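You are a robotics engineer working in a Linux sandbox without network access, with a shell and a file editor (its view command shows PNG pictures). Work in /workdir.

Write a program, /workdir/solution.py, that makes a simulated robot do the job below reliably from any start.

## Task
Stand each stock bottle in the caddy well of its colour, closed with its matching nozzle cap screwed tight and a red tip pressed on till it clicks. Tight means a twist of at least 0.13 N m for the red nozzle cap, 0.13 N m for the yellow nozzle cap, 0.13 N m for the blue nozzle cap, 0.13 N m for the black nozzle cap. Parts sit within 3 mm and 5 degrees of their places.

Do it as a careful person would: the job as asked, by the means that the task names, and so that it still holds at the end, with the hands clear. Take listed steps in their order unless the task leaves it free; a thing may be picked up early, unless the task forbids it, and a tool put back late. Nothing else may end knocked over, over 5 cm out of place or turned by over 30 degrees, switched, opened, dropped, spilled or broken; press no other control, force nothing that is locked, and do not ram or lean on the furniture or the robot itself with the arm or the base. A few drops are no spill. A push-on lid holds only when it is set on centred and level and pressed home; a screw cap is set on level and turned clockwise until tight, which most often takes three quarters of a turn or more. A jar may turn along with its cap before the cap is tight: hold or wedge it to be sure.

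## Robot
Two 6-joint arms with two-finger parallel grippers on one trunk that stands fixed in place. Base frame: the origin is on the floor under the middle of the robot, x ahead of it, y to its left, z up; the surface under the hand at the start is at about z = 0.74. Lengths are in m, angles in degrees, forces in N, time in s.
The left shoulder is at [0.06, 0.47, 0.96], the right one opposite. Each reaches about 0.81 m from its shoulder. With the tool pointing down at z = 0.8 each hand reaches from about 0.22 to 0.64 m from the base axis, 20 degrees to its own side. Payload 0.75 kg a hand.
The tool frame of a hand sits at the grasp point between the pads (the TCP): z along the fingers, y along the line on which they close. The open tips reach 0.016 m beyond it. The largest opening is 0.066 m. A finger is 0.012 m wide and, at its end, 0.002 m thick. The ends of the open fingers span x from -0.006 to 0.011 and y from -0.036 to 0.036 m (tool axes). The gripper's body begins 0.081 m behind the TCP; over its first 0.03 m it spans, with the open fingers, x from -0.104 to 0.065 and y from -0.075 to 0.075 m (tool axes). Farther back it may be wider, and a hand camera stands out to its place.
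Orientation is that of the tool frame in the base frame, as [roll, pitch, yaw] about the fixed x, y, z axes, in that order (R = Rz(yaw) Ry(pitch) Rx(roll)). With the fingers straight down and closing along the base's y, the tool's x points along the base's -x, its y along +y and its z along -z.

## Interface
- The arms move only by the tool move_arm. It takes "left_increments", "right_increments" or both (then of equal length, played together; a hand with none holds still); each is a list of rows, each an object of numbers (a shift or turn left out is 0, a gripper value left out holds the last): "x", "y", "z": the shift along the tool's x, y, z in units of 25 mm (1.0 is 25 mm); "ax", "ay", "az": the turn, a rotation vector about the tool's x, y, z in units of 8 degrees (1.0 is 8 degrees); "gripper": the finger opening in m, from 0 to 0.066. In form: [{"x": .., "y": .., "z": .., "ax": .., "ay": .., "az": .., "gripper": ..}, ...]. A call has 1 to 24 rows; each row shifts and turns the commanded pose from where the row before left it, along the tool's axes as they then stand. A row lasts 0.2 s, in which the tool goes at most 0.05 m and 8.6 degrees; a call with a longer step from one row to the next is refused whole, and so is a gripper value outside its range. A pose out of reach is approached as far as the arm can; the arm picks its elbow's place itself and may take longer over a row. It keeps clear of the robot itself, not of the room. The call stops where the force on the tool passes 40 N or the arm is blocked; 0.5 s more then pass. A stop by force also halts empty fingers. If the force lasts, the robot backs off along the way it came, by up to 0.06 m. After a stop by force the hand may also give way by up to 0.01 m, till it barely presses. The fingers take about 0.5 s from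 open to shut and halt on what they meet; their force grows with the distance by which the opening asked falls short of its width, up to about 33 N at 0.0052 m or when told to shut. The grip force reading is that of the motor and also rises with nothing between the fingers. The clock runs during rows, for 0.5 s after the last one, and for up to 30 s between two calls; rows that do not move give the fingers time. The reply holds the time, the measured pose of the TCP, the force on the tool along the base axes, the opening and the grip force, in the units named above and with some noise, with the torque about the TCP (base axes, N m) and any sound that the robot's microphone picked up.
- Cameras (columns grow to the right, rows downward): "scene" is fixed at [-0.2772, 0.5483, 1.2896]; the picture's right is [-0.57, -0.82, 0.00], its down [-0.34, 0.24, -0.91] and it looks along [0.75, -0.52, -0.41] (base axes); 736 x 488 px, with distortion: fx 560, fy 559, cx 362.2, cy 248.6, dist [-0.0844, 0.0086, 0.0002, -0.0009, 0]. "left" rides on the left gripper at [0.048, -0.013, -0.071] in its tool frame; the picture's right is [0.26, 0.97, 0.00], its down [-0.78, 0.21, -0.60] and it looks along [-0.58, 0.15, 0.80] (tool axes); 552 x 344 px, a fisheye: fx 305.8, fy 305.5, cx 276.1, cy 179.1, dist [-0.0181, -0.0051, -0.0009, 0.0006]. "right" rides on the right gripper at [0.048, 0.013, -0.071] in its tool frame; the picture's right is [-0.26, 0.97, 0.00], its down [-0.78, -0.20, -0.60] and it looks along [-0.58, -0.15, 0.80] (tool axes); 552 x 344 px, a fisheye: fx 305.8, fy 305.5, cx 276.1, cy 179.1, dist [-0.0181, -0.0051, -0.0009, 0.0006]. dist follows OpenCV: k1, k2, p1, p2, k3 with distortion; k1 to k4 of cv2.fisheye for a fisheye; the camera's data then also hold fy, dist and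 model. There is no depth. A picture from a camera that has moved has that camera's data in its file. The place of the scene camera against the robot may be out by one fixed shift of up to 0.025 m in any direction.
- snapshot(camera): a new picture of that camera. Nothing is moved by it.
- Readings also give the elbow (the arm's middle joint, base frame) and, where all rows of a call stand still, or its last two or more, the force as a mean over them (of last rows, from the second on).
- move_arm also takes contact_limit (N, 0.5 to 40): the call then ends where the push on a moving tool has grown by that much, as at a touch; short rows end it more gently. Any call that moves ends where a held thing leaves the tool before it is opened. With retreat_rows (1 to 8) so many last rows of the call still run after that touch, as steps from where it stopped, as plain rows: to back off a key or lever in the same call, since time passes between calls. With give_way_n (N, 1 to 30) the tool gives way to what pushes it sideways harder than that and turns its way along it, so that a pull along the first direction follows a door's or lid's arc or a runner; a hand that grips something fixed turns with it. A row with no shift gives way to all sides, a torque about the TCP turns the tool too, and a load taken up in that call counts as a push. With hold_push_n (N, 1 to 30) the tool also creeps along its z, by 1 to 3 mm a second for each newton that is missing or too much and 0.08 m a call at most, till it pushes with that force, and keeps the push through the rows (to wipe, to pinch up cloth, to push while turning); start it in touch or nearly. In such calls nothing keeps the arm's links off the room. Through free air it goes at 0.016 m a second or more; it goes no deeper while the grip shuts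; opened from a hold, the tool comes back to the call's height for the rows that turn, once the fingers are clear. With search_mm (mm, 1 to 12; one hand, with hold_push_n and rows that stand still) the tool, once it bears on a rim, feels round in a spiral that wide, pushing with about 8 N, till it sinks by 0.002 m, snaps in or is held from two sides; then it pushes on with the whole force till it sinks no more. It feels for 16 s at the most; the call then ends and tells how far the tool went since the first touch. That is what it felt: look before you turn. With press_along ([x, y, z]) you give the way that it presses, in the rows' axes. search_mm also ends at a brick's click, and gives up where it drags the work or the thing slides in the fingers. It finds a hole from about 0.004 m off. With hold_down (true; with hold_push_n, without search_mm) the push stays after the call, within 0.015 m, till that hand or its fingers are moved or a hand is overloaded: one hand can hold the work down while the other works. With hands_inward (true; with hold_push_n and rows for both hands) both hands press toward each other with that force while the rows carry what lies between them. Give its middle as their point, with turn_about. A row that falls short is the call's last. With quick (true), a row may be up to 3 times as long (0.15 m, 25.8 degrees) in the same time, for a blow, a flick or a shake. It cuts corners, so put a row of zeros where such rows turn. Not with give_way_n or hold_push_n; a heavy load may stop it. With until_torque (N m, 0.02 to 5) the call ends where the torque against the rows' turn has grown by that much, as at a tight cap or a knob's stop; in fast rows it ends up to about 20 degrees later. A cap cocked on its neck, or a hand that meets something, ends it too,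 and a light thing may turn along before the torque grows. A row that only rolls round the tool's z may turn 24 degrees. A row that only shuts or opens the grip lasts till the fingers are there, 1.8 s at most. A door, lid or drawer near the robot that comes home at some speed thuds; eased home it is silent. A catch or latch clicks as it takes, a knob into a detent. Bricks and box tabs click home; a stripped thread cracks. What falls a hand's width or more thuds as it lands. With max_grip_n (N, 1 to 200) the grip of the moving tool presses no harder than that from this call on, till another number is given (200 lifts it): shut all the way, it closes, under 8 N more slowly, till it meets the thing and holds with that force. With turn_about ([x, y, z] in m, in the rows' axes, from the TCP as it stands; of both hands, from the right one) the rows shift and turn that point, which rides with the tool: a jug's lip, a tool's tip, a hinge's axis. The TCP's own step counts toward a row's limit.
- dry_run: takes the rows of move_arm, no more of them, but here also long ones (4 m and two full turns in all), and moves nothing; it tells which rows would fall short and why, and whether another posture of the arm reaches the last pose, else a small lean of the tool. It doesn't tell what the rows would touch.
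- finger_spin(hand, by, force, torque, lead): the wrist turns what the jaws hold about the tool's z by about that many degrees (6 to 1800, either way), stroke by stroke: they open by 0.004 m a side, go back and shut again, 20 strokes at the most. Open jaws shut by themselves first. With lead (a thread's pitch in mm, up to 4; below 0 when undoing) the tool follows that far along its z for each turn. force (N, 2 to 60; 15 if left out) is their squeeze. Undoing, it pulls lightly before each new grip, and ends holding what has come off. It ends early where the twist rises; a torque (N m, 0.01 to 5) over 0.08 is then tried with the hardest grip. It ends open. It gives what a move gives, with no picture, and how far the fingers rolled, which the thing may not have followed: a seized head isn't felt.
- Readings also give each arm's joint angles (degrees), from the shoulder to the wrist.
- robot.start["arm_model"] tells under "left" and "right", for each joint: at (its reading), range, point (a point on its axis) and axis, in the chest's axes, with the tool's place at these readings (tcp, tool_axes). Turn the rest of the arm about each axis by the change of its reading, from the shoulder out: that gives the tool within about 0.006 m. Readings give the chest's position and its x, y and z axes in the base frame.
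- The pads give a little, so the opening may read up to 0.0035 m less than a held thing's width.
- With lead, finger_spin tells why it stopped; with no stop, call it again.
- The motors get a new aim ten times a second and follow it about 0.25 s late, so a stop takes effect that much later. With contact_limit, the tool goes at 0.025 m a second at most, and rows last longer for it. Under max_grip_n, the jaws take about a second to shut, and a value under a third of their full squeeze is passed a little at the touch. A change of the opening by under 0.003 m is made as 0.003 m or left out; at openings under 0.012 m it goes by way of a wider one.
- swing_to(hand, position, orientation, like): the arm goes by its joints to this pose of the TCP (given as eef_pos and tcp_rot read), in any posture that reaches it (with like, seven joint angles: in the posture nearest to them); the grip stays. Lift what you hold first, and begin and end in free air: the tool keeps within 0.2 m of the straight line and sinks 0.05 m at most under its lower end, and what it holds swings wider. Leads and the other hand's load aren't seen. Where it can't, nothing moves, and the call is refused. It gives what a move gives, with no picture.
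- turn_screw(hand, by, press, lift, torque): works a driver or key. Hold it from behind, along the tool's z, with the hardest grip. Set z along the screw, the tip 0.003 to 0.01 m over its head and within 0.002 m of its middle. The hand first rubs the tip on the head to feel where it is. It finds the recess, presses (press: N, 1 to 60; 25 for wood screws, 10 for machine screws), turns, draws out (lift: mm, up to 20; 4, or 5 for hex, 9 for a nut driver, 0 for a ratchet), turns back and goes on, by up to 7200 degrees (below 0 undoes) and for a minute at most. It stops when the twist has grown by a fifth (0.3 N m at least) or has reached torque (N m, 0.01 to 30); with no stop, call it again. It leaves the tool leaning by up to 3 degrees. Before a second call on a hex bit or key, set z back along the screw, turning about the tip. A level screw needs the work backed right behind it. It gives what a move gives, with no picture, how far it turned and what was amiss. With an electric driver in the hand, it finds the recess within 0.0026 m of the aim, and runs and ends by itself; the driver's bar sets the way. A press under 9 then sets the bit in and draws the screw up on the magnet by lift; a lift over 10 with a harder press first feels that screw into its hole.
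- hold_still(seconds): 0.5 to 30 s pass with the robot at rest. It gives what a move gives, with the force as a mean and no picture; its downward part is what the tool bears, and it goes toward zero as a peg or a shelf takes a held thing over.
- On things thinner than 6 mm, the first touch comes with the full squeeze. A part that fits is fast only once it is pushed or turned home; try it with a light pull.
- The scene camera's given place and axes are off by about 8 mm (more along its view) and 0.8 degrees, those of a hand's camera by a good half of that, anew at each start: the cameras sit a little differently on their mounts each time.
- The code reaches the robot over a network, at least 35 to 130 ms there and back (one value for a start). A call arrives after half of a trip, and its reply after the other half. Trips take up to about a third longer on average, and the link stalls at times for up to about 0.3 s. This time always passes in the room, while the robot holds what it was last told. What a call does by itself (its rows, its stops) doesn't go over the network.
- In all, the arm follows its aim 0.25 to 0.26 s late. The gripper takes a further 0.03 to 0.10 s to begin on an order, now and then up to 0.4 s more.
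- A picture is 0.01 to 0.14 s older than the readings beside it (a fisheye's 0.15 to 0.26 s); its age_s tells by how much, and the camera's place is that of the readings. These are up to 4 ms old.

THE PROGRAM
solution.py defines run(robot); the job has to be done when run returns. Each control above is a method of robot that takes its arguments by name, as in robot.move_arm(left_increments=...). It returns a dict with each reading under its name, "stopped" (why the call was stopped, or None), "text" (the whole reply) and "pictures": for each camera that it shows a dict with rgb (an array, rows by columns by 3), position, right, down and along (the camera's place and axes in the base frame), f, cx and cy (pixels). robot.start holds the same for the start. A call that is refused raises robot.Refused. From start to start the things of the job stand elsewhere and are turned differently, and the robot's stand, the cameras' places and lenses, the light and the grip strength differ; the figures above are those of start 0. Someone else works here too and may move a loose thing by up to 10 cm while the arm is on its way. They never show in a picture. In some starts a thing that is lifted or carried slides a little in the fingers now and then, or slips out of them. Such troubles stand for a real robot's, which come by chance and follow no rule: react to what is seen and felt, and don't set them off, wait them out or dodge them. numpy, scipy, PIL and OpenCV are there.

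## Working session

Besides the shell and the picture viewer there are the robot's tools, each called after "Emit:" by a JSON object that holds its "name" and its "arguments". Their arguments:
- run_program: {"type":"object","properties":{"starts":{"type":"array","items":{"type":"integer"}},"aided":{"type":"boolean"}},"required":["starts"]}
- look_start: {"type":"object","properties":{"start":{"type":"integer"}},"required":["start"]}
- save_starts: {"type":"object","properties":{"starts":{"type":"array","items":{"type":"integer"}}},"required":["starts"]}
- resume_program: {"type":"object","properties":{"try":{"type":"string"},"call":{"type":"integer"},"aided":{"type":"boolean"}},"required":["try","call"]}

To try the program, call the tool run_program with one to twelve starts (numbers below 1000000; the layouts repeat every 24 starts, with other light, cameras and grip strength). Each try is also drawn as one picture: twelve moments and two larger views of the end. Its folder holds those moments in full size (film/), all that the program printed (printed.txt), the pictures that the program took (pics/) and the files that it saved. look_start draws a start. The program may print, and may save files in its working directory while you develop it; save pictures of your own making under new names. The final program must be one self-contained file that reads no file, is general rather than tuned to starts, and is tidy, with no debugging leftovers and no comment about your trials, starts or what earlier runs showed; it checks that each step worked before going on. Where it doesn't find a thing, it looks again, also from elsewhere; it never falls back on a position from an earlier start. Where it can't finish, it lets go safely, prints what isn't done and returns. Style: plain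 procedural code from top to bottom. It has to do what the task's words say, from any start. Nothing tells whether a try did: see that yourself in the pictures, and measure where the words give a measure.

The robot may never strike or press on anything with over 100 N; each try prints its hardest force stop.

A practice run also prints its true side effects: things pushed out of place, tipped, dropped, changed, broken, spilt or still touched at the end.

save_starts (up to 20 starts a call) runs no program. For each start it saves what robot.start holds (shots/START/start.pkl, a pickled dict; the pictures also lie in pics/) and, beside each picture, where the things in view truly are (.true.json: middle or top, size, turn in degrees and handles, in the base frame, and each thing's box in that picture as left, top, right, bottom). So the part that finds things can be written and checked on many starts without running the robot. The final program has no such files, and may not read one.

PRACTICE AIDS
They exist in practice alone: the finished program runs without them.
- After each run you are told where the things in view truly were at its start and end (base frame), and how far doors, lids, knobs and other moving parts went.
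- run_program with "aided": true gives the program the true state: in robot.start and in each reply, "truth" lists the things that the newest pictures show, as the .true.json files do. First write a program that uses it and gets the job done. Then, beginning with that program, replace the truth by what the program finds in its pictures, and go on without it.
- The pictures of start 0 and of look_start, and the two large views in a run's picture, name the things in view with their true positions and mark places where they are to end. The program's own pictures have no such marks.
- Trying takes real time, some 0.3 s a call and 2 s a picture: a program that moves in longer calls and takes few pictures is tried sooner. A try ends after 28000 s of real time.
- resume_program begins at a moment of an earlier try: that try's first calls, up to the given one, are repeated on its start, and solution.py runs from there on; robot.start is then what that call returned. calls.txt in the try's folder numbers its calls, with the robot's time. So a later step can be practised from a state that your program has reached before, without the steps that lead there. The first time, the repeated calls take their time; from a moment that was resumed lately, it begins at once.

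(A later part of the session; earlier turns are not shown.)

```bash
cd /workdir && cat src/a_base.py src/b_motion.py
```

```text
import itertools

import cv2
import numpy as np
from scipy import ndimage
from scipy.spatial.transform import Rotation

DEG = np.pi / 180
EX, EY, EZ = np.eye(3)
HANDS = ("left", "right")
COLOURS = ("red", "yellow", "blue", "black")

# The arms: shoulder, upper arm, forearm, wrist to TCP.
SHOULDER = {"left": np.array([0.06, 0.47, 0.96]), "right": np.array([0.06, -0.47, 0.96])}
UPPER_ARM = np.array([0.05955, 0.0, 0.3])
FOREARM = 0.3
HAND_LENGTH = 0.1997
JOINT_LOW = np.array([-120, -100, 22, -170, -101, -170]) * DEG
JOINT_HIGH = np.array([120, 69, 160, 170, 122, 170]) * DEG
COMPLIANCE = np.array([1.33, 0.216, 0.252, 5.5, 1.55, 5.5]) * DEG
DROOP = np.array([0.0, 0.163, 0.165, 1.4, 0.65, 1.4]) * DEG
STICTION = np.array([0.2, 0.09, 0.15, 0.05, 0.06, 0.22]) * DEG
STICTION_PER_SAG = np.array([0.0, 0.52, 0.33, 0.3, 0.15, 0.0])
OPEN = 0.066
# How far off the six joint readings, the shoulder's place and the shift and turn of the camera's mount may be.
ERROR_SPREAD = np.r_[np.array([0.8, 0.5, 0.5, 2.5, 1.5, 2.5]) * DEG, [0.002] * 3, 0.003, 0.003, 0.005, [0.4 * DEG] * 3]

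# Cross sections of a finger: along the tool's x, outward from the gap, along the tool's z.
FINGER_END = np.array([[8.3, 0, 15.7], [8.3, 1.65, 15.7], [-1.6, 1.65, 15.7], [-1.6, 0, 15.7]]) / 1000
FINGER_ROOT = np.array([[22, 5.5, -40], [19.2, 26.7, -40], [-12.5, 26.7, -40], [-21.5, 5.5, -40]]) / 1000
FINGER_HEEL = np.array([[33, 6, -52], [31, 42, -52], [-26, 42, -80], [-30, 6, -70], [30, 42, -68]]) / 1000

TABLE_Z = 0.74
BOARD_HALF = np.array([0.32, 0.1])
BOARD_Z = 0.749
CADDY_HALF = np.array([0.152, 0.044])
CADDY_HEIGHT = 0.048
WELL_RADIUS = 0.0265
WELL_DEPTH = 0.04
WELLS = np.array([[k * 0.075, 0.008, 0.0] for k in (-1.5, -0.5, 0.5, 1.5)])
MARK_OFFSET = np.array([0.0, -0.04, 0.0])
# The wall between a well and the caddy's marked side: its thickness, and the place to pinch it at.
WALL, WALL_OFFSET = 0.026, np.array([0.0, -0.039, -0.008])

# The parts are solids of revolution: height and radius along the outline, and the height of the coloured part.
PROFILE = {"bottle": np.array([[0, 0], [0, 22], [3.5, 25.2], [118, 25.3], [140, 25.3], [145.5, 21.5], [149, 15.4], [162, 15], [162, 0]]) / 1000,
           "cap": np.array([[0, 0], [0, 18.2], [1, 19.1], [13, 19.1], [15, 16.6], [15, 6.3], [20, 6], [20, 3.8], [33.5, 2], [33.5, 0]]) / 1000,
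           "tip": np.array([[0, 0], [0, 7], [1, 7], [2.5, 6.1], [16.5, 5.7], [19, 4.2], [20, 2.5], [20, 0]]) / 1000}
RADIUS = {"bottle": 0.0254, "cap": 0.0188, "tip": 0.0062}
BODY = {"bottle": 0.118, "cap": 0.015, "tip": 0.02}
# Heights on a bottle: of its cap when set on and when tight, and of the tip over the cap's lower edge.
CAP_SET, CAP_TIGHT, TIP_HOME = 0.1565, 0.152, 0.02
PITCH = 0.0037


# ---------------------------------------------------------------- geometry

def unit(v):
    v = np.asarray(v, float)
    return v / (np.linalg.norm(v, axis=-1, keepdims=True) + 1e-12)


def norm(v):
    return np.linalg.norm(v, axis=-1)


def wrap(a):
    return (a + np.pi) % (2 * np.pi) - np.pi


def turn(vector):
    return Rotation.from_rotvec(vector).as_matrix()


def turn_vector(R):
    return Rotation.from_matrix(R).as_rotvec()


def about(axis, angle):
    """Rotation matrices about axis 0, 1 or 2, for one angle or an array of them."""
    angle = np.asarray(angle, float)
    i, j = (axis + 1) % 3, (axis + 2) % 3
    R = np.zeros(angle.shape + (3, 3))
    R[..., axis, axis] = 1
    R[..., i, i] = R[..., j, j] = np.cos(angle)
    R[..., j, i] = np.sin(angle)
    R[..., i, j] = -R[..., j, i]
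    return R


def turn_onto(a, b):
    """The least rotation that takes direction a to direction b."""
    axis = np.cross(a, b)
    if norm(axis) < 1e-9:
        axis = np.cross(a, EX if abs(a[0]) < 0.9 else EY) * 1e-9
    return turn(unit(axis * 1e6) * np.arctan2(norm(axis), np.dot(a, b)))


def angle_between(a, b):
    return np.arccos(np.clip(np.sum(unit(a) * unit(b), -1), -1, 1))


def tool_axes(heading, lean, spin):
    """Tool pointing down, then leant towards the heading and spun about itself (degrees)."""
    return about(2, np.multiply(heading, DEG)) @ about(1, np.pi - np.multiply(lean, DEG)) @ about(2, np.multiply(spin, DEG))


# ---------------------------------------------------------------- kinematics

def chain(base, q):
    """Elbow, wrist, TCP, tool axes and the six joint axes for joint angles q (any leading shape)."""
    q = np.asarray(q, float)
    waist = about(2, q[..., 0])
    upper = waist @ about(1, q[..., 1])
    fore = upper @ about(1, q[..., 2])
    rolled = fore @ about(2, q[..., 3])
    R = rolled @ about(1, q[..., 4]) @ about(2, q[..., 5])
    elbow = base + upper @ UPPER_ARM
    wrist = elbow + fore[..., 2] * FOREARM
    axes = np.stack([waist[..., 2], waist[..., 1], waist[..., 1], fore[..., 2], rolled[..., 1], R[..., 2]], -2)
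    return elbow, wrist, wrist + R[..., 2] * HAND_LENGTH, R, axes


def forward(base, q):
    return chain(base, q)[2:4]


def inverse(base, p, R, near=None):
    """Joint angles for a tool pose, NaN out of reach; the wrist posture nearest to near, else the plain one."""
    w = p - R[..., 2] * HAND_LENGTH - base
    length, offset = norm(UPPER_ARM), np.arctan2(UPPER_ARM[0], UPPER_ARM[2])
    c = (norm(w) ** 2 - length ** 2 - FOREARM ** 2) / (2 * length * FOREARM)
    bend = np.arccos(np.where(np.abs(c) < 1, c, np.nan))
    rise = np.arctan2(norm(w[..., :2]), w[..., 2]) - np.arctan2(FOREARM * np.sin(bend), length + FOREARM * np.cos(bend))
    waist = np.arctan2(w[..., 1], w[..., 0])
    M = np.swapaxes(about(2, waist) @ about(1, rise + bend), -1, -2) @ R
    roll = np.arctan2(M[..., 1, 2], M[..., 0, 2])
    pitch = np.arccos(np.clip(M[..., 2, 2], -1, 1))
    total = np.arctan2(M[..., 1, 0] - M[..., 0, 1], M[..., 0, 0] + M[..., 1, 1])
    a = np.stack([waist, rise - offset, bend + offset, roll, pitch, wrap(total - roll)], -1)
    b = np.stack([waist, rise - offset, bend + offset, wrap(roll + np.pi), -pitch, wrap(total - roll + np.pi)], -1)
    if near is None:
        first = np.abs(a[..., 3]) <= np.pi / 2
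    else:
        first = np.abs(a - near).sum(-1) <= np.abs(b - near).sum(-1)
    return np.where(first[..., None], a, b)


def joint_twists(base, q, origin):
    """How the point origin moves and turns with each joint: a 6 by 6 matrix, a column a joint."""
    elbow, wrist, _, _, axes = chain(base, q)
    points = np.array([base, base, elbow, wrist, wrist, wrist])
    return np.hstack([np.cross(axes, origin - points), axes]).T


def sag(q):
    """By how much each joint gives under the arm's own weight."""
    elbow, wrist, tcp, R, axes = chain(np.zeros(3), q)
    masses = [(1, 0.79, 0.68 * elbow), (2, 0.32, elbow + 0.35 * (wrist - elbow)),
              (3, 0.53, elbow + 0.87 * (wrist - elbow)), (5, 0.6, tcp + R @ [-0.008, 0, -0.11])]
    points = [np.zeros(3), np.zeros(3), elbow, wrist, wrist, wrist]
    return DROOP * [sum(axes[j] @ np.cross(at - points[j], -9.81 * kg * EZ) for last, kg, at in masses if j <= last)
                         for j in range(6)]


def stiction(q):
    """By how much each joint trails its aim before it moves."""
    return STICTION + STICTION_PER_SAG * np.abs(sag(q))


def joint_signs(hand):
    return np.array([-1, 1, 1, -1, 1, -1] if hand == "left" else [1] * 6)


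def read_pose(reply, hand):
    return np.array(reply[hand + "_eef_pos"], float), Rotation.from_euler("xyz", reply[hand + "_tcp_rot"], degrees=True).as_matrix()


def read_joints(reply, hand):
    """The joint angles that belong to the pose as read, which has more digits than the angles have."""
    coarse = np.array(reply[hand + "_joint angles"])[[0, 1, 3, 4, 5, 6]] * joint_signs(hand) * DEG
    p, R = read_pose(reply, hand)
    q = coarse.copy()
    for _ in range(2):
        at, axes = forward(SHOULDER[hand], q)
        J = joint_twists(SHOULDER[hand], q, at) * np.array([5, 5, 5, 1, 1, 1])[:, None]
        miss = np.r_[(p - at) * 5, turn_vector(R @ axes.T)]
        q += np.linalg.solve(J.T @ J + 0.02 * np.eye(6), J.T @ miss + 0.02 * (coarse - q))
    return q


def other_hand(hand):
    return HANDS[1 - HANDS.index(hand)]


# ---------------------------------------------------------------- moving

DEAD_ZONE = np.array([0.03, 0.03, 0.04, 0.12, 0.1, 0.3]) * DEG
FINGER_BALLS = np.array([[-0.6, 0.8, 14.7, 1], [7.3, 0.8, 14.7, 1], [-0.8, 2.8, 8, 2.4], [7.5, 2.8, 8, 2.4], [-2.5, 5, 0, 3.8], [9, 5, 0, 3.8],
                         [-4, 7.5, -10, 5.5], [10.5, 7.5, -10, 5.5], [-6, 11, -22, 8], [12.5, 11, -22, 8],
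                         [-8, 16, -38, 12], [15, 16, -38, 12], [-10, 22, -60, 18], [15, 22, -60, 18]]) / 1000
job = {}
world = {}
things = []
arms = {hand: dict(base=SHOULDER[hand], offsets=np.zeros(6), mount=np.zeros(6), balance=np.float32([0.95, 1, 1.08]),
                   slack=np.zeros(6), pressing=None, held=None, grip=None, opening=0, lifted=False) for hand in HANDS}


def require(condition, complaint):
    if not condition:
        raise RuntimeError(complaint)


def name(thing):
    return thing["colour"] + " " + thing["kind"]


def family(thing):
    """A part and the parts that are fixed on it."""
    return [thing] + [part for rider, _ in thing["riders"] for part in family(rider)]


def other_things(*left_out):
    return [thing for thing in things if all(thing["number"] != entry["number"] for entry in left_out)]


def put(thing, p, axis):
    """Notes where a part is, and with it the parts that are fixed on it."""
    thing["p"], thing["axis"] = p, axis
    for rider, height in thing["riders"]:
        put(rider, p + height * axis, axis)


def lose(thing, complaint):
    """Forgets where a part is, and breaks off the step."""
    things[:] = other_things(*family(thing))
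    raise RuntimeError(f"the {name(thing)} {complaint}")


def take_in(reply):
    """Keeps the readings of a reply, moves held parts along with their hands, and notices when one has left them."""
    job["reply"] = reply
    job["heard"] = job.get("heard", "") + str(reply.get("heard", ""))
    for hand, arm in arms.items():
        arm["read"], arm["width"] = read_joints(reply, hand), reply[hand + "_opening"]
    for hand, arm in arms.items():
        thing, (p, R) = arm["held"], tool_pose(hand)
        left_it = all(words in (reply.get("stopped") or "") for words in (hand + " hand", "held thing"))
        if thing and (left_it or arm["width"] < 1.2 * RADIUS[thing["kind"]] - 0.003):
            arm.update(held=None, lifted=False, pressing=None)
            lose(thing, "has slipped out of the fingers")
        if thing:
            put(thing, p + R @ arm["grip"][0], R @ arm["grip"][1])
    return reply


def wait(seconds):
    return take_in(job["robot"].hold_still(seconds=seconds))


def joints(hand):
    return arms[hand]["read"] + arms[hand]["offsets"]


def tool_pose(hand):
    return forward(arms[hand]["base"], joints(hand))


def rows_through(poses):
    """The rows that lead from pose to pose; a step too long for one row is split."""
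    rows = []
    for (p, R), (to, axes) in zip(poses, poses[1:]):
        spin = turn_vector(R.T @ axes)
        count = int(max(norm(to - p) / 0.048, norm(spin) / (8.4 * DEG))) + 1
        for k in range(count):
            shift = (to - p) @ R @ turn(spin * k / count)
            rows.append(dict(zip(("x", "y", "z", "ax", "ay", "az"), (np.r_[shift / 0.025, spin / (8 * DEG)] / count).tolist())))
    return rows


def cut_short(reply):
    return bool(reply["stopped"]) or "out of reach" in reply["text"]


def send(hand, rows, **options):
    """Plays rows in calls of allowed length; ends at the first call that is stopped or falls short."""
    for first in range(0, len(rows), 24):
        reply = take_in(job["robot"].move_arm(**{hand + "_increments": rows[first:first + 24]}, **options))
        if cut_short(reply):
            break
    return reply


def follow(hand, path, lead=1.0, touching=False, **options):
    """Runs through joint angles, a row each, aiming ahead by what the joints lose to weight and, by the share lead, to stiction.

    In free air the way starts from the readings; after a call that ends touching, from where that call aimed.
    """
    arm, start = arms[hand], joints(hand)
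    require(np.isfinite(path).all(), f"the {hand} arm does not reach far enough")
    last, slack = start if arm["pressing"] is None else arm["pressing"], arm["slack"]
    aims = [last - arm["offsets"] - sag(last) + slack]
    for q in path:
        moving = np.abs(q - last) > DEAD_ZONE
        slack = np.where(moving, arm["slack"] + lead * (np.sign(q - last) * stiction(q) - arm["slack"]), slack)
        last = np.where(moving, q, last)
        aims.append(last - arm["offsets"] - sag(last) + slack)
    reply = send(hand, rows_through(list(zip(*forward(SHOULDER[hand], aims)))), **options)
    if cut_short(reply):
        arm.update(pressing=None, slack=np.zeros(6))
    elif touching:
        arm.update(pressing=last, slack=slack)
    else:
        moved, limit = joints(hand) - start, stiction(last)
        sliding = (moved * slack > 0) & (np.abs(moved) > np.maximum(0.1 * DEG, 0.3 * np.abs(last - start)))
        slack = np.where(sliding, np.sign(slack) * limit, np.clip(slack + last - joints(hand), -0.9 * limit, 0.9 * limit))
        arm.update(pressing=None, slack=slack)
    return reply


def swing(hand, q):
    """Goes to nearby joint angles by the joints, which also works where the wrist is stretched and rows stall."""
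    aim = q - arms[hand]["offsets"] - sag(q)
    p, R = forward(SHOULDER[hand], aim)
    angles, like = Rotation.from_matrix(R).as_euler("xyz", degrees=True), np.insert(aim * joint_signs(hand) / DEG, 2, 0)
    arms[hand].update(pressing=None, slack=np.zeros(6))
    return take_in(job["robot"].swing_to(hand=hand, position=p.tolist(), orientation=angles.tolist(), like=like.tolist()))


def press(hand, steps, **options):
    """Runs through tool poses, each with a force that the soft joints are to exert there."""
    base, path, q = arms[hand]["base"], [], joints(hand)
    for p, R, force in steps:
        q = inverse(base, p, R, q)
        path.append(q + COMPLIANCE * (force @ joint_twists(base, q, p)[:3]))
    return follow(hand, path, touching=True, **options)


def paced(hand, path, speed):
    """A dense joint path thinned to one point a row, gentle at both ends; speed 1 is near a row's limit."""
    require(np.isfinite(path).all(), f"the {hand} arm does not reach far enough")
    path = np.vstack([joints(hand), path])
    p, R = forward(arms[hand]["base"], path)
    spin = np.arccos(np.clip((np.einsum("nij,nij->n", R[1:], R[:-1]) - 1) / 2, -1, 1))
    steps = np.max([norm(np.diff(p, axis=0)) / 0.035, spin / (7 * DEG), np.abs(np.diff(path, axis=0)).max(1) / (12 * DEG)], 0)
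    way = np.r_[0, np.cumsum(steps + 1e-9)]
    count = int(np.ceil(way[-1] / speed))
    shares = np.ones(count) if count < 3 else np.r_[0.4, np.ones(count), 0.6, 0.25]
    marks = np.cumsum(shares) / shares.sum() * way[-1]
    return np.stack([np.interp(marks, way, path[:, j]) for j in range(6)], 1)


def straight_path(hand, start, p, R, count=12):
    """Joint angles along the straight line from the joint angles start to a tool pose."""
    base = arms[hand]["base"]
    p0, R0 = forward(base, start)
    spin, path = turn_vector(R @ R0.T), [start]
    for share in np.arange(1, count + 1) / count:
        path.append(inverse(base, p0 + share * (p - p0), turn(share * spin) @ R0, path[-1]))
    return np.array(path[1:])


def glide(hand, p, R, speed=0.5, **options):
    return follow(hand, paced(hand, straight_path(hand, joints(hand), p, R), speed), **options)


def settle(hand, p, R, within=0.0008):
    """Corrects the tool's pose until the readings agree with it, asking a little less with each try.

    Where the hand is blocked, it takes back the push that the vain tries have built up.
    """
    vain = []
    for allowed in within + 0.0002 * np.arange(8):
        at, axes = tool_pose(hand)
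        if norm(at - p) < allowed and norm(turn_vector(axes @ R.T)) < allowed * 15:
            return
        q = inverse(arms[hand]["base"], p, R, joints(hand))
        follow(hand, np.vstack([paced(hand, [q], 0.5), q]), lead=0.9)
        blocked = norm(at - p) > 0.002 and norm(tool_pose(hand)[0] - at) < 0.3 * norm(at - p)
        vain = vain + [q - joints(hand)] if blocked else []
        if len(vain) == 3:
            arms[hand]["pressing"] = joints(hand) + sum(vain)
            follow(hand, [joints(hand)] * 2, lead=0)
            return


def ease(hand):
    """Takes the push off what the hand presses on, without lifting it."""
    if arms[hand]["pressing"] is not None:
        follow(hand, [joints(hand)] * 2, lead=0, touching=True)


def set_fingers(hand, width, **options):
    return send(hand, [{"gripper": float(width)}], **options)


def hand_balls(width):
    """Balls that fill the hand, in the tool's frame: rows of centre and radius."""
    balls = [[0.049, y, -0.074, 0.017] for y in (-0.013, 0.013)] + [[0.04, 0, -0.092, 0.018]]
    balls += [[x, y, -0.092, 0.016] for x in (-0.016, 0.02) for y in (-0.06, -0.03, 0, 0.03, 0.06)]
    balls += [[-0.085, y, -0.12, 0.027] for y in (-0.008, 0.008)] + [[-0.05, 0, -0.125, 0.028]]
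    balls += [[0, 0, -0.122, 0.034], [0, 0, -0.16, 0.034], [0, 0, -0.2, 0.036]]
    for side in (1, -1):
        for x, out, z, radius in FINGER_BALLS:
            balls.append([x, side * (width / 2 + out), z, radius])
    return np.array(balls)


def arm_balls(hand, q, width):
    """Centres and radii of balls that fill hand, forearm and upper arm."""
    base = arms[hand]["base"]
    elbow, wrist, p, R, _ = chain(base, q)
    balls = hand_balls(width)
    limbs = [wrist + share * (elbow - wrist) for share in np.linspace(0.15, 1, 7)] + [base + share * (elbow - base) for share in (0.2, 0.4, 0.6, 0.8)]
    centres = np.concatenate([p[..., None, :] + balls[:, :3] @ np.swapaxes(R, -1, -2), np.stack(limbs, -2)], -2)
    return centres, np.r_[balls[:, 3], [0.036] * 6, [0.05] * 5]
```

```bash
cd /workdir && cat src/h_handle.py
```

```text
# ---------------------------------------------------------------- picking up and setting down

EASY = 9.0
# The openings that are read when a part is well between the fingers.
GRIPPED = {"bottle": (0.0472, 0.0529), "cap": (0.0345, 0.0392), "tip": (0.01055, 0.0131)}


def grasp(thing, hands, goal=None, rows=None):
    """Shuts the fingers of the best hand on a part, after a look from close by. Gives the hand."""
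    job["handled"] = thing
    for _ in range(3):
        plan = plan_grasp(thing, hands, goal, rows)
        require(np.isfinite(plan["cost"]), f"there is no way to take the {name(thing)}")
        hand, p, R = plan["hand"], plan["p"], plan["R"]
        park(other_hand(hand))
        set_fingers(hand, plan["opening"])
        travel(hand, inverse(arms[hand]["base"], p - BACK_OFF * R[:, 2], R))
        before = dict(thing)
        confirm(thing, [look(hand)])
        if norm(middle(thing) - middle(before)) < 0.005 and angle_between(thing["axis"], before["axis"]) < 10 * DEG:
            break
    change = turn_onto(before["axis"], thing["axis"])
    p, R = thing["p"] + change @ (p - before["p"]), change @ R
    short = p - (0.016 + RADIUS[thing["kind"]] - plan["depth"]) * R[:, 2]
    glide(hand, short, R)
    settle(hand, short, R, 0.0014)
    require(not glide(hand, p, R, 0.2)["stopped"], f"the fingers meet something at the {name(thing)}")
    settle(hand, p, R, 0.0008 + 0.02 * RADIUS[thing["kind"]])
    shut_on(hand, thing, plan["opening"])
    return hand


def shut_on(hand, thing, opening):
    arm, (narrowest, widest) = arms[hand], GRIPPED[thing["kind"]]
    set_fingers(hand, 0)
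    if not narrowest - 0.0003 * min(thing["troubles"], 2) < arm["width"] < widest:
        let_go(hand, opening)
        raise RuntimeError(f"the fingers have missed the {name(thing)}")
    p, R = tool_pose(hand)
    grip = (thing["p"] - p) @ R * [1, 0, 1] + 0.0003 * EY, unit(thing["axis"] @ R * [1, 0, 1])
    arm.update(held=thing, grip=grip, opening=opening, lifted=False)
    put(thing, p + R @ grip[0], R @ grip[1])


def let_go(hand, opening=None):
    """Opens the fingers and draws them back."""
    arms[hand].update(held=None, lifted=False)
    ease(hand)
    p, R = tool_pose(hand)
    set_fingers(hand, opening or arms[hand]["opening"])
    back = inverse(arms[hand]["base"], p + 0.002 * EZ - np.linspace(0, BACK_OFF, 10)[:, None] * R[:, 2], R, joints(hand))
    back = back[np.isfinite(back).all(1)]
    if len(back):
        follow(hand, paced(hand, back, 0.3))


def pick_up(thing, hands, goal):
    """Takes a part and lifts it; sets it back if the fingers close further as it rises. Gives the hand."""
    hand = grasp(thing, hands, goal)
    (p, R), width = tool_pose(hand), arms[hand]["width"]
    arms[hand].update(lifted=True, tries=0)
    glide(hand, p + LIFT * EZ, R, 0.3)
    if arms[hand]["width"] < width - 0.001:
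        arms[hand]["lifted"] = False
        touch_down(hand, LIFT)
        lose(thing, "is slipping out of the fingers")
    return hand


def plan_carry(hand, p, axis, rise):
    """The cost of bringing the held part to a place, if need be a little short of it, and the joint angles at the way in."""
    arm = arms[hand]
    for spare in (0.0, 0.1, 0.25):
        cost, at, R = rate_grips(hand, arm["held"], [arm["grip"]], arm["opening"], p + spare * rise, axis, (1 - spare) * rise, family(arm["held"]))
        if np.isfinite(cost[0]):
            break
    return cost[0] + 30 * spare, inverse(arm["base"], at[0] + (1 - spare) * rise, R[0])


def carry_over(hand, p, axis, rise, below=()):
    """Brings the held part to the beginning of its way in and measures its seat in the fingers there. Gives the shots of both hands."""
    thing = arms[hand]["held"]
    for _ in range(3):
        cost, q = plan_carry(hand, p, axis, rise)
        require(np.isfinite(cost), f"there is no way to put the {name(thing)} in its place")
        travel(hand, q)
        shots = [uncovering_shot(hand, look(hand)) if below else look(hand)]
        shots += side_shots(hand, (p + rise + thing["p"]) / 2, [*below, *family(thing)])
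        if not has_slid(hand, shots):
            check_grip(hand, shots[:1])
            break
    return shots


def pose_for(hand, p, axis):
    """The tool pose next to the present one that has the held part at p and axis."""
    grip, R = arms[hand]["grip"], tool_pose(hand)[1]
    R = turn_onto(R @ grip[1], axis) @ R
    return p - R @ grip[0], R


def come_near(hand, p, R, way):
    """Comes to rest exactly at the distance way before a pose, moving along it last."""
    glide(hand, p + way + 0.005 * unit(way), R, 0.4)
    glide(hand, p + way, R, 0.2)
    settle(hand, p + way, R)


def bear_down(hand, p, R, axis, depths, forces):
    """Goes down along an axis through these heights over the pose, then presses there with these forces. Gives the height reached."""
    press(hand, [(p + depth * axis, R, 0 * axis) for depth in depths] + [(p, R, -force * axis) for force in forces])
    return (tool_pose(hand)[0] - p) @ axis


def touch_down(hand, farthest):
    """Lowers the hand in small steps until what it holds bears on something."""
    R = tool_pose(hand)[1]
    for _ in range(int(farthest / 0.006)):
        if bear_down(hand, tool_pose(hand)[0] - 0.006 * EZ, R, EZ, (0.003, 0), ()) > 0.004:
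            return


def set_down(hand, p, axis):
    """Leaves the held part at a place; measures it once more if it does not meet the ground at the expected height."""
    thing = arms[hand]["held"]
    for last_try in (False, True):
        carry_over(hand, p, axis, 0.03 * EZ)
        at, R = pose_for(hand, p, axis)
        come_near(hand, at, R, 0.005 * EZ)
        height = bear_down(hand, at, R, EZ, (0.003, 0.001), (1, 2.5, 2.5) if thing["kind"] == "bottle" else (0, 0.5))
        if abs(height) < 0.005 or last_try:
            break
        glide(hand, at + 0.03 * EZ, R, 0.3)
    let_go(hand)
    put(thing, p, axis)


def free_spots(thing, radius):
    """Level places with that much room round them and none of the parts but this one; the roomiest in the middle first, or on its side if it needs much."""
    spots = table_grid(0.015, 0).reshape(-1, 3)
    spots[:, 2] = ground(spots)
    spots = spots[(np.abs(beyond_edge("board", BOARD_HALF, spots)) > radius + 0.004) & (spots[:, 0] > world["board"][0][0] - 0.18 + radius)]
    room = gaps(spots[:, None] + 0.02 * EZ, radius, family(thing), floor=False).min(1)
    handy = [0.34, -0.06, TABLE_Z] if radius < 0.05 else [0.42, np.sign(thing["p"][1]) * 0.35, TABLE_Z]
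    cost = 3 * norm(spots - handy) - 8 * np.minimum(room, 0.06)
    return spots[room > 0.012][np.argsort(cost[room > 0.012])]


def resting_poses(thing, tilts=None):
    """Places and axes in which a part could be left, the handiest first; a tip lies and the others stand, unless tilts are given."""
    kind, poses = thing["kind"], []
    tilts = np.array(tilts or [93 * (kind == "tip")]) * DEG
    axes = np.vstack([np.sin(tilt) * ring_directions(8 if np.sin(tilt) > 0.1 else 1) + np.cos(tilt) * EZ for tilt in tilts])
    spots = free_spots(thing, RADIUS[kind] + 0.001 + 0.4 * length(thing) * np.sin(tilts).max())
    while len(spots) and len(poses) < 32:
        poses += [(spots[0] + resting_height(kind, axis) * EZ - axis * BODY[kind] / 2, axis) for axis in axes]
        spots = spots[norm(spots - spots[0]) > 0.05]
    return poses


def lay_aside(hand):
    """Puts a part that is in the air down at a free place, if need be in a way that it will topple from."""
    thing = arms[hand]["held"]
    for tilts in (None, (0, 45, 90, 135, 180)):
        poses = resting_poses(thing, tilts)
        costs = [plan_carry(hand, p, axis, 0.03 * EZ)[0] + 0.05 * rank for rank, (p, axis) in enumerate(poses)]
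        if min(costs, default=np.inf) < 3 * EASY:
            break
    require(np.isfinite(costs).any(), f"there is no place to put the {name(thing)} down")
    set_down(hand, *poses[np.argmin(costs)])


def lay_handier(thing, hands, goal, limit):
    """Moves a part to where it can be taken for its goal at a cost under the limit. Tells whether there is such a place."""
    best = limit, None
    for p, axis in resting_poses(thing, [90] if thing["kind"] == "bottle" and thing["axis"][2] < 0.7 else None):
        cost = plan_grasp(dict(thing, p=p, axis=axis), hands, goal)["cost"]
        if cost < best[0]:
            best = min(best, (max(cost, plan_grasp(thing, HANDS, (p, axis, 0.03 * EZ))["cost"]), (p, axis)), key=lambda entry: entry[0])
        if best[0] < EASY:
            break
    if best[1]:
        set_down(pick_up(thing, HANDS, (*best[1], 0.03 * EZ)), *best[1])
    return best[1] is not None


def plan_pinch(well, way):
    """The cost, hand and tool pose of the best way to pinch the caddy's wall at a well and draw it along way."""
    p, R = world["caddy"]
    leans, spins = np.array(list(itertools.product(range(-35, 36, 5), (0, 180)))).T
    axes = R @ tool_axes(0, leans, spins)
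    at = p + R @ (well + WALL_OFFSET) - axes @ [0.0034, 0, 0.006]
    # The fingers reach into the caddy, so it is taken as lower while they are rated.
    world["caddy"] = p - 0.03 * EZ, R
    costs = np.array([rate(hand, at, axes, WALL + 0.02, WALL, (), way) + np.abs(leans) / 30 for hand in HANDS])
    world["caddy"] = p, R
    side, best = np.unravel_index(costs.argmin(), costs.shape)
    return costs.min(), HANDS[side], at[best], axes[best]


def swing_caddy(hand, p, R, change, pivot):
    """Pinches the caddy's wall at a tool pose, turns the caddy about a pivot and looks where it has got to."""
    park(other_hand(hand))
    set_fingers(hand, WALL + 0.02)
    travel(hand, inverse(arms[hand]["base"], p - BACK_OFF * R[:, 2], R))
    come_near(hand, p, R, -0.03 * R[:, 2])
    glide(hand, p, R, 0.2)
    set_fingers(hand, 0)
    require(abs(arms[hand]["width"] - WALL) < 0.007, "the fingers have missed the caddy")
    poses = [shifted((p, R), share * change, pivot) for share in np.linspace(0, 1, 12)]
    way, share = poses[-1][0] - p, 0
    for force in (0, 1.5, 3, 5, 7):
        if share < 0.85:
            press(hand, [(*pose, force * unit(way)) for pose in (poses[-1:] * 2 if force else poses)])
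            share = (tool_pose(hand)[0] - p) @ way / (way @ way)
    let_go(hand, WALL + 0.02)
    note_caddy(shifted(world["caddy"], share * change, pivot))
    lift_clear(hand)
    park(hand)
    find_caddy([prepare(shot) for shot in survey(SURVEY)])


def make_room(part):
    """Swings the caddy's nearer end a little away from a part, if that frees it and is safe. Tells whether it has."""
    (p, R), cost = world["caddy"], plan_grasp(part, HANDS)["cost"]
    end, side, _ = np.sign((middle(part) - p) @ R)
    change, pivot = np.r_[np.zeros(5), -end * side * 10 * DEG], p - 0.08 * end * R[:, 0]
    pinch_cost, *pinch = plan_pinch(WELLS[0 if end < 0 else -1], -0.033 * side * R[:, 1])
    about_it = [other for other in loose_parts(*PROFILE) if known(other) and not other["done"]]
    note_caddy(shifted((p, R), change, pivot))
    free = all(beyond_edge("caddy", CADDY_HALF, hull_points(other)).min() > 0.005 for other in about_it)
    on_board = R[2, 2] > 0.999 and beyond_edge("board", BOARD_HALF, world["caddy"][0]) < -0.02
    worth_it = free and on_board and job["swings"] < 2 and pinch_cost + plan_grasp(part, HANDS)["cost"] + EASY < cost
    note_caddy((p, R))
    if worth_it:
        job["swings"] += 1
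        swing_caddy(*pinch, change, pivot)
    return worth_it


def make_ready(thing, hands, goal):
    """Makes room for a part that the caddy hems in, and lays it anew if it is hard to take for its goal as it lies."""
    cost = plan_grasp(thing, hands, goal)["cost"]
    if cost > 2.5 * EASY and make_room(thing):
        cost = plan_grasp(thing, hands, goal)["cost"]
    if cost > 1.5 * EASY:
        lay_handier(thing, hands, goal, cost - 3)
```

```bash
cd /workdir && cat src/i_job.py
```

```text
# ---------------------------------------------------------------- the job

# Heights of a part over its seat: where it is lined up, where it meets the rim, under which it is past the rim, and down to which it feels.
HOVER = {"bottle": WELL_DEPTH + 0.02, "cap": 0.025, "tip": 0.024}
RIM = {"bottle": WELL_DEPTH, "cap": 0.0055, "tip": 0.0135}
PAST_RIM = {"bottle": WELL_DEPTH - 0.006, "cap": 0.0021, "tip": 0.009}
PROBE = {"bottle": WELL_DEPTH - 0.012, "cap": 0.0, "tip": 0.004}
# The twist as read, which holds the wrist's friction besides the 0.13 N m that are asked for.
TIGHT = 0.24
FIRST_SPIN, LAST_SPIN = -160, 155
HOLDS = np.array([(height, angle, 0, 0.004, 0.065, 0) for height, angle in ((0.07, -80), (0.08, -80), (0.075, -70), (0.09, -85), (0.07, 80), (0.08, 80))])


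def seat(kind, bottle):
    """Place, axis and way in of a cap or tip on a bottle, or of the bottle in its well."""
    p, axis = well_floor(bottle["colour"]) if kind == "bottle" else (along_axis(bottle, CAP_SET if kind == "cap" else CAP_TIGHT + TIP_HOME), EZ)
    return p, axis, HOVER[kind] * axis


def aim(hand, bottle):
    """Carries the held part over its seat and lines it up by both cameras. Gives the tool's pose at the seat."""
    part = arms[hand]["held"]
    shots = carry_over(hand, *seat(part["kind"], bottle), family(bottle))
    if part is bottle:
        line_up_with_well(hand, shots)
    else:
        base, height = family(bottle)[-1], CAP_TIGHT * len(bottle["riders"])
        if not line_up(hand, base, shots):
            lose(bottle, "is not where it was")
        put(bottle, along_axis(base, -height), base["axis"])
    return pose_for(hand, *seat(part["kind"], bottle)[:2])


def enter(hand, bottle):
    """Lowers the held part past the rim of its seat; where it meets the rim, it tries the opposite side. Gives the tool's pose at the seat."""
    kind = arms[hand]["held"]["kind"]
    axis, rim, probe = seat(kind, bottle)[1], RIM[kind], PROBE[kind]
    depths, forces = [*np.linspace(rim + 0.002, probe, 6), probe], (2, 5, 5) if kind == "cap" else ()
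    for radius in (0.0015, 0.003):
        p, R = aim(hand, bottle)
        shifts = [np.zeros(3), *radius * ring_directions(6)]
        for leeway in 0.0002 * np.arange(len(shifts)):
            shift = shifts.pop(0)
            come_near(hand, p + shift, R, (rim + 0.004) * axis)
            if bear_down(hand, p + shift, R, axis, depths, forces) < PAST_RIM[kind] + leeway:
                return p + shift, R
            landed = tool_pose(hand)[0] - p
            shifts.sort(key=landed.dot)
        glide(hand, p + HOVER[kind] * axis, R, 0.3)
    raise RuntimeError(f"the {name(arms[hand]['held'])} does not go into its place")


def screwing_pose(cap_base, spin):
    """The right hand's pose on a cap, with its last joint at spin degrees."""
    heading = np.arctan2(*(cap_base - arms["right"]["base"])[1::-1]) / DEG
    return cap_base + 0.018 * EZ, tool_axes(heading, 0, spin)


def stands(bottle):
    return bottle["axis"][2] > 0.999 and abs(bottle["p"][2] - ground(bottle["p"])) < 0.004


def working_cost(bottle):
    """How hard it is to hold a bottle with the left hand where it stands while the right one turns its cap."""
    q = inverse(arms["right"]["base"], *screwing_pose(along_axis(bottle, CAP_SET + 0.04), 0))
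    cost = 2 * posture_cost(q) if stands(bottle) and np.isfinite(q).all() else np.inf
    return cost + plan_grasp(bottle, ["left"], rows=HOLDS)["cost"] if np.isfinite(cost) else np.inf


def plan_station(bottle):
    """The cost and the place of the best spot to bring a bottle to for its cap."""
    spots, plans = free_spots(bottle, RADIUS["bottle"])[:120], []
    costs = np.array([working_cost(dict(bottle, p=spot, axis=EZ)) for spot in spots]) + 0.01 * np.arange(len(spots))
    while np.isfinite(costs).any() and len(plans) < 4 and not any(cost < 2 * EASY for cost, _ in plans):
        spot = spots[costs.argmin()]
        plans.append((costs.min() + plan_grasp(bottle, HANDS, (spot, EZ, 0.03 * EZ))["cost"], spot))
        costs[norm(spots - spot) < 0.05] = np.inf
    return min(plans, key=lambda entry: entry[0], default=(np.inf, None))


def bring_to_station(bottle):
    spot = plan_station(bottle)[1]
    require(spot is not None, f"there is no room for the {name(bottle)} between the hands")
    make_ready(bottle, HANDS, (spot, EZ, 0.03 * EZ))
    set_down(pick_up(bottle, HANDS, (spot, EZ, 0.03 * EZ)), spot, EZ)


def set_cap_on(bottle, cap):
    make_ready(cap, HANDS, seat("cap", bottle))
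    hand = pick_up(cap, HANDS, seat("cap", bottle))
    enter(hand, bottle)
    let_go(hand)
    put(cap, along_axis(bottle, CAP_SET), EZ)
    cap["turned"] = 0


def spin_read():
    return joints("right")[5] / DEG


def twist():
    return np.mean([wait(0.5)["right_torque"][2] for _ in range(3)])


def take_cap(cap):
    """Winds the open right hand back and shuts it on the cap, pressing down."""
    p, R = screwing_pose(cap["p"], FIRST_SPIN)
    follow("right", paced("right", np.linspace(joints("right"), inverse(arms["right"]["base"], p + 0.008 * EZ, R), 30), 1))
    glide("right", p, R, 0.2)
    settle("right", p, R)
    set_fingers("right", 0)
    require(abs(arms["right"]["width"] - 2 * RADIUS["cap"]) < 0.004, f"the fingers have missed the {name(cap)}")
    bear_down("right", p, R, EZ, (), (2.5, 5))


def spin_cap(cap, by, force, **options):
    """Turns the right hand on the cap by so many degrees, following the thread."""
    first = spin_read()
    turns = np.linspace(0, by, int(abs(by) / 8) + 2)[1:]
    press("right", [(*screwing_pose(cap["p"] - EZ * PITCH * angle / 360, first + angle), -force * EZ) for angle in turns], **options)
    cap["p"] = cap["p"] - EZ * PITCH * (spin_read() - first) / 360
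    cap["turned"] += spin_read() - first


def stroke(cap):
    """Turns the cap as far as the wrist goes, or until the twist stays high. Tells whether it is tight."""
    for _ in range(8):
        if spin_read() < LAST_SPIN - 10:
            spin_cap(cap, min(110, LAST_SPIN - spin_read()), 5, until_torque=0.2)
            if job["reply"]["stopped"] or job["reply"]["right_torque"][2] > 0.17:
                for _ in range(4):
                    spin_cap(cap, min(4.5, LAST_SPIN + 10 - spin_read()), 2)
                    if twist() > TIGHT:
                        return True
    return False


def screw_tight(cap):
    p, R = screwing_pose(cap["p"], FIRST_SPIN)
    set_fingers("right", 0.054)
    travel("right", inverse(arms["right"]["base"], p + 0.04 * EZ, R))
    seen = refit(cap, [look("right")])
    if seen["match"] < 0.4:
        lose(cap, "does not sit on the neck")
    cap["p"] = np.r_[seen["p"][:2], cap["p"][2]]
    for _ in range(4):
        take_cap(cap)
        tight = stroke(cap)
        cocked = tight and cap["turned"] < 200 and cap["troubles"] < 2
        if cocked:
            spin_cap(cap, max(FIRST_SPIN - 8 - spin_read(), -cap["turned"] - 8), 0)
        if tight:
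            let_go("right", 0.054)
            require(not cocked, f"the {name(cap)} has jammed on the neck")
            return
        ease("right")
        set_fingers("right", 0.054)
    raise RuntimeError(f"the {name(cap)} turns without getting tight")


def sits_on(cap, bottle):
    offset = cap["p"] - bottle["p"]
    return norm(offset[:2]) < 0.005 and 0.148 < offset[2] < 0.16 and angle_between(cap["axis"], bottle["axis"]) < 7 * DEG


def close_bottle(bottle):
    """Sets the cap on, and screws it tight while the left hand holds the bottle."""
    cap = parts[bottle["number"] + len(COLOURS)]
    require(known(cap) or seek(cap), f"the {name(cap)} is nowhere to be seen")
    if not sits_on(cap, bottle):
        if working_cost(bottle) > EASY:
            bring_to_station(bottle)
        set_cap_on(bottle, cap)
    grasp(bottle, ["left"], rows=HOLDS)
    put(cap, np.r_[along_axis(bottle, CAP_SET)[:2], cap["p"][2]], EZ)
    job["handled"] = cap
    screw_tight(cap)
    bottle["riders"] = [(cap, CAP_TIGHT)]
    let_go("left")
    put(bottle, np.r_[bottle["p"][:2], ground(bottle["p"])], EZ)


def distance_to_wells(part):
    return min(norm((well_floor(colour)[0] - middle(part))[:2]) for colour in COLOURS)


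def choose_tip(goal):
    """Of the tips that are easy to take, the one that the filled wells would hem in most; else the least hard one."""
    tips = loose_parts("tip")
    require(any(map(known, tips)) or seek(tips[0]), "no tip is to be seen")
    tips = [tip for tip in tips if known(tip)]
    costs = [min(plan_grasp(tip, HANDS, goal)["cost"], 2 * EASY + plan_grasp(tip, HANDS)["cost"]) for tip in tips]
    return tips[np.argmin([max(cost, EASY) + 40 * min(distance_to_wells(tip), 0.15) + 5 * tip["troubles"] for tip, cost in zip(tips, costs)])]


def clicked():
    return "snap" in job["heard"] or "click" in job["heard"]


def press_home(hand, bottle, forces):
    """Sets the held tip over the nozzle and presses harder until it clicks; else lifts it off again. Tells whether it has clicked."""
    job["heard"] = ""
    p, R = enter(hand, bottle)
    for force in forces:
        if not clicked():
            bear_down(hand, p, R, EZ, (), (force - 3, force, force))
    ease(hand)
    if not clicked():
        glide(hand, p + HOVER["tip"] * EZ, R, 0.3)
    return clicked()


def press_tip_on(bottle):
    if working_cost(bottle) == np.inf:
        bring_to_station(bottle)
    tip = choose_tip(seat("tip", bottle))
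    make_ready(tip, HANDS, seat("tip", bottle))
    hand = pick_up(tip, HANDS, seat("tip", bottle))
    require(press_home(hand, bottle, (6, 11, 16)) or press_home(hand, bottle, (6, 11, 16, 22)), "the tip has not clicked")
    family(bottle)[1]["riders"] = [(tip, TIP_HOME)]
    let_go(hand)
    put(bottle, np.r_[bottle["p"][:2], ground(bottle["p"])], EZ)


def near_well(bottle):
    """The loose caps and tips that the bottle may stand in the way of once it is in its well."""
    floor = well_floor(bottle["colour"])[0]
    return [part for part in loose_parts("cap", "tip") if known(part) and norm((middle(part) - floor)[:2]) < 0.15]


def clear_round_well(bottle):
    """Moves away the small parts that could not be taken any more once the bottle stands in its well."""
    for part in near_well(bottle):
        place = bottle["p"], bottle["axis"]
        put(bottle, *well_floor(bottle["colour"]))
        cost = plan_grasp(part, HANDS)["cost"]
        put(bottle, *place)
        if cost > EASY:
            lay_handier(part, HANDS, None, cost - 2)


def in_well(bottle):
    floor, axis = well_floor(bottle["colour"])
    return norm(bottle["p"] - floor) < 0.004 and angle_between(bottle["axis"], axis) < 5 * DEG


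def stand_in_well(bottle):
    clear_round_well(bottle)
    make_ready(bottle, HANDS, seat("bottle", bottle))
    hand = pick_up(bottle, HANDS, seat("bottle", bottle))
    p, R = enter(hand, bottle)
    floor, axis = well_floor(bottle["colour"])
    arms[hand]["lifted"] = False
    height = bear_down(hand, p, R, axis, np.linspace(WELL_DEPTH - 0.013, 0, 7), (2, 4, 4))
    let_go(hand)
    put(bottle, floor, axis)
    if height > 0.008:
        lose(bottle, "does not reach the floor of its well")


def next_bottle(bottles):
    """A bottle that is begun, else the easiest to fetch; later come those that gave trouble, and those whose well is by a part that is hemmed in."""
    costs = [0 if bottle["riders"] or working_cost(bottle) < EASY else min(plan_station(bottle)[0], 300) for bottle in bottles]
    for k, bottle in enumerate(bottles):
        floor = well_floor(bottle["colour"])[0]
        hemmed_in = [part for part in near_well(bottle) if not bottle["riders"] and plan_grasp(part, HANDS)["cost"] == np.inf]
        costs[k] += 400 * (bottle["troubles"] // 4) + sum(100 - 400 * norm((middle(part) - floor)[:2]) for part in hemmed_in)
    return bottles[np.argmin(costs)]


def finish(bottle):
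    if not bottle["riders"]:
        close_bottle(bottle)
    if len(family(bottle)) < 3:
        press_tip_on(bottle)
    if not in_well(bottle):
        stand_in_well(bottle)
    bottle["done"] = True


def find_bottles():
    for bottle in loose_parts("bottle"):
        if not known(bottle) and bottle["number"] not in job["gone"] and not seek(bottle):
            job["gone"].append(bottle["number"])


def withdraw(hand):
    lift_clear(hand)
    park(hand)


def free_hands():
    """Lets go of what stands by itself, puts down what is in the air, and withdraws both hands."""
    for hand in HANDS[::-1]:
        arm = arms[hand]
        if not arm["lifted"]:
            if arm["held"] or job["reply"][hand + "_gripper_force"] > 5:
                let_go(hand, np.clip(arm["width"] + 0.012, arm["opening"], OPEN))
            withdraw(hand)
    for hand in HANDS:
        arm = arms[hand]
        if arm["lifted"]:
            arm["tries"] += 1
            if arm["tries"] < 4:
                find_bottles()
                park(other_hand(hand))
                lay_aside(hand)
            else:
                arm["lifted"] = False
                touch_down(hand, 0.3)
                let_go(hand)
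            withdraw(hand)


def get_bearings():
    """Surveys the table, from other places too if need be, until the arms agree on where caddy and board are."""
    shots = []
    for shift in (0.0, 0.03, -0.02):
        world.clear()
        shots += survey(SURVEY, shift)
        if calibrate(shots):
            return shots
    raise RuntimeError("caddy and board are not found")


def undisturbed():
    """Whether a glance by each hand shows every part in its place."""
    shots = [prepare(shot) for shot in survey(SURVEY[3:4])]
    return not any(absent(thing, shots) for thing in things)


def work(shots):
    """Finishes bottle after bottle. Looks over the whole table after any trouble and at the end."""
    for _ in range(40):
        bottle = job["handled"] = None
        try:
            if shots is None:
                free_hands()
                shots = [prepare(shot) for shot in survey(SURVEY)]
                find_caddy(shots)
                check_done(shots)
            if shots:
                take_stock(shots)
            find_bottles()
            left = [part for part in loose_parts("bottle") if known(part) and not part["done"] and part["troubles"] < 10]
            if not left:
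                return
            bottle = next_bottle(left)
            finish(bottle)
            free_hands()
            shots = [] if len(left) > 1 and undisturbed() else None
        except (RuntimeError, ValueError, job["robot"].Refused) as trouble:
            print(f"Trouble: {trouble}.")
            shots = None
            for part in parts:
                part["troubles"] += part is bottle or part is job["handled"]


def run(robot):
    job.update(robot=robot, gone=[], swings=0)
    take_in(robot.start)
    try:
        work(get_bearings())
        free_hands()
    except (RuntimeError, ValueError, robot.Refused) as trouble:
        print(f"Given up: {trouble}.")
    for bottle in loose_parts("bottle"):
        if not bottle["done"]:
            print(f"Not done: the {name(bottle)}.")
```

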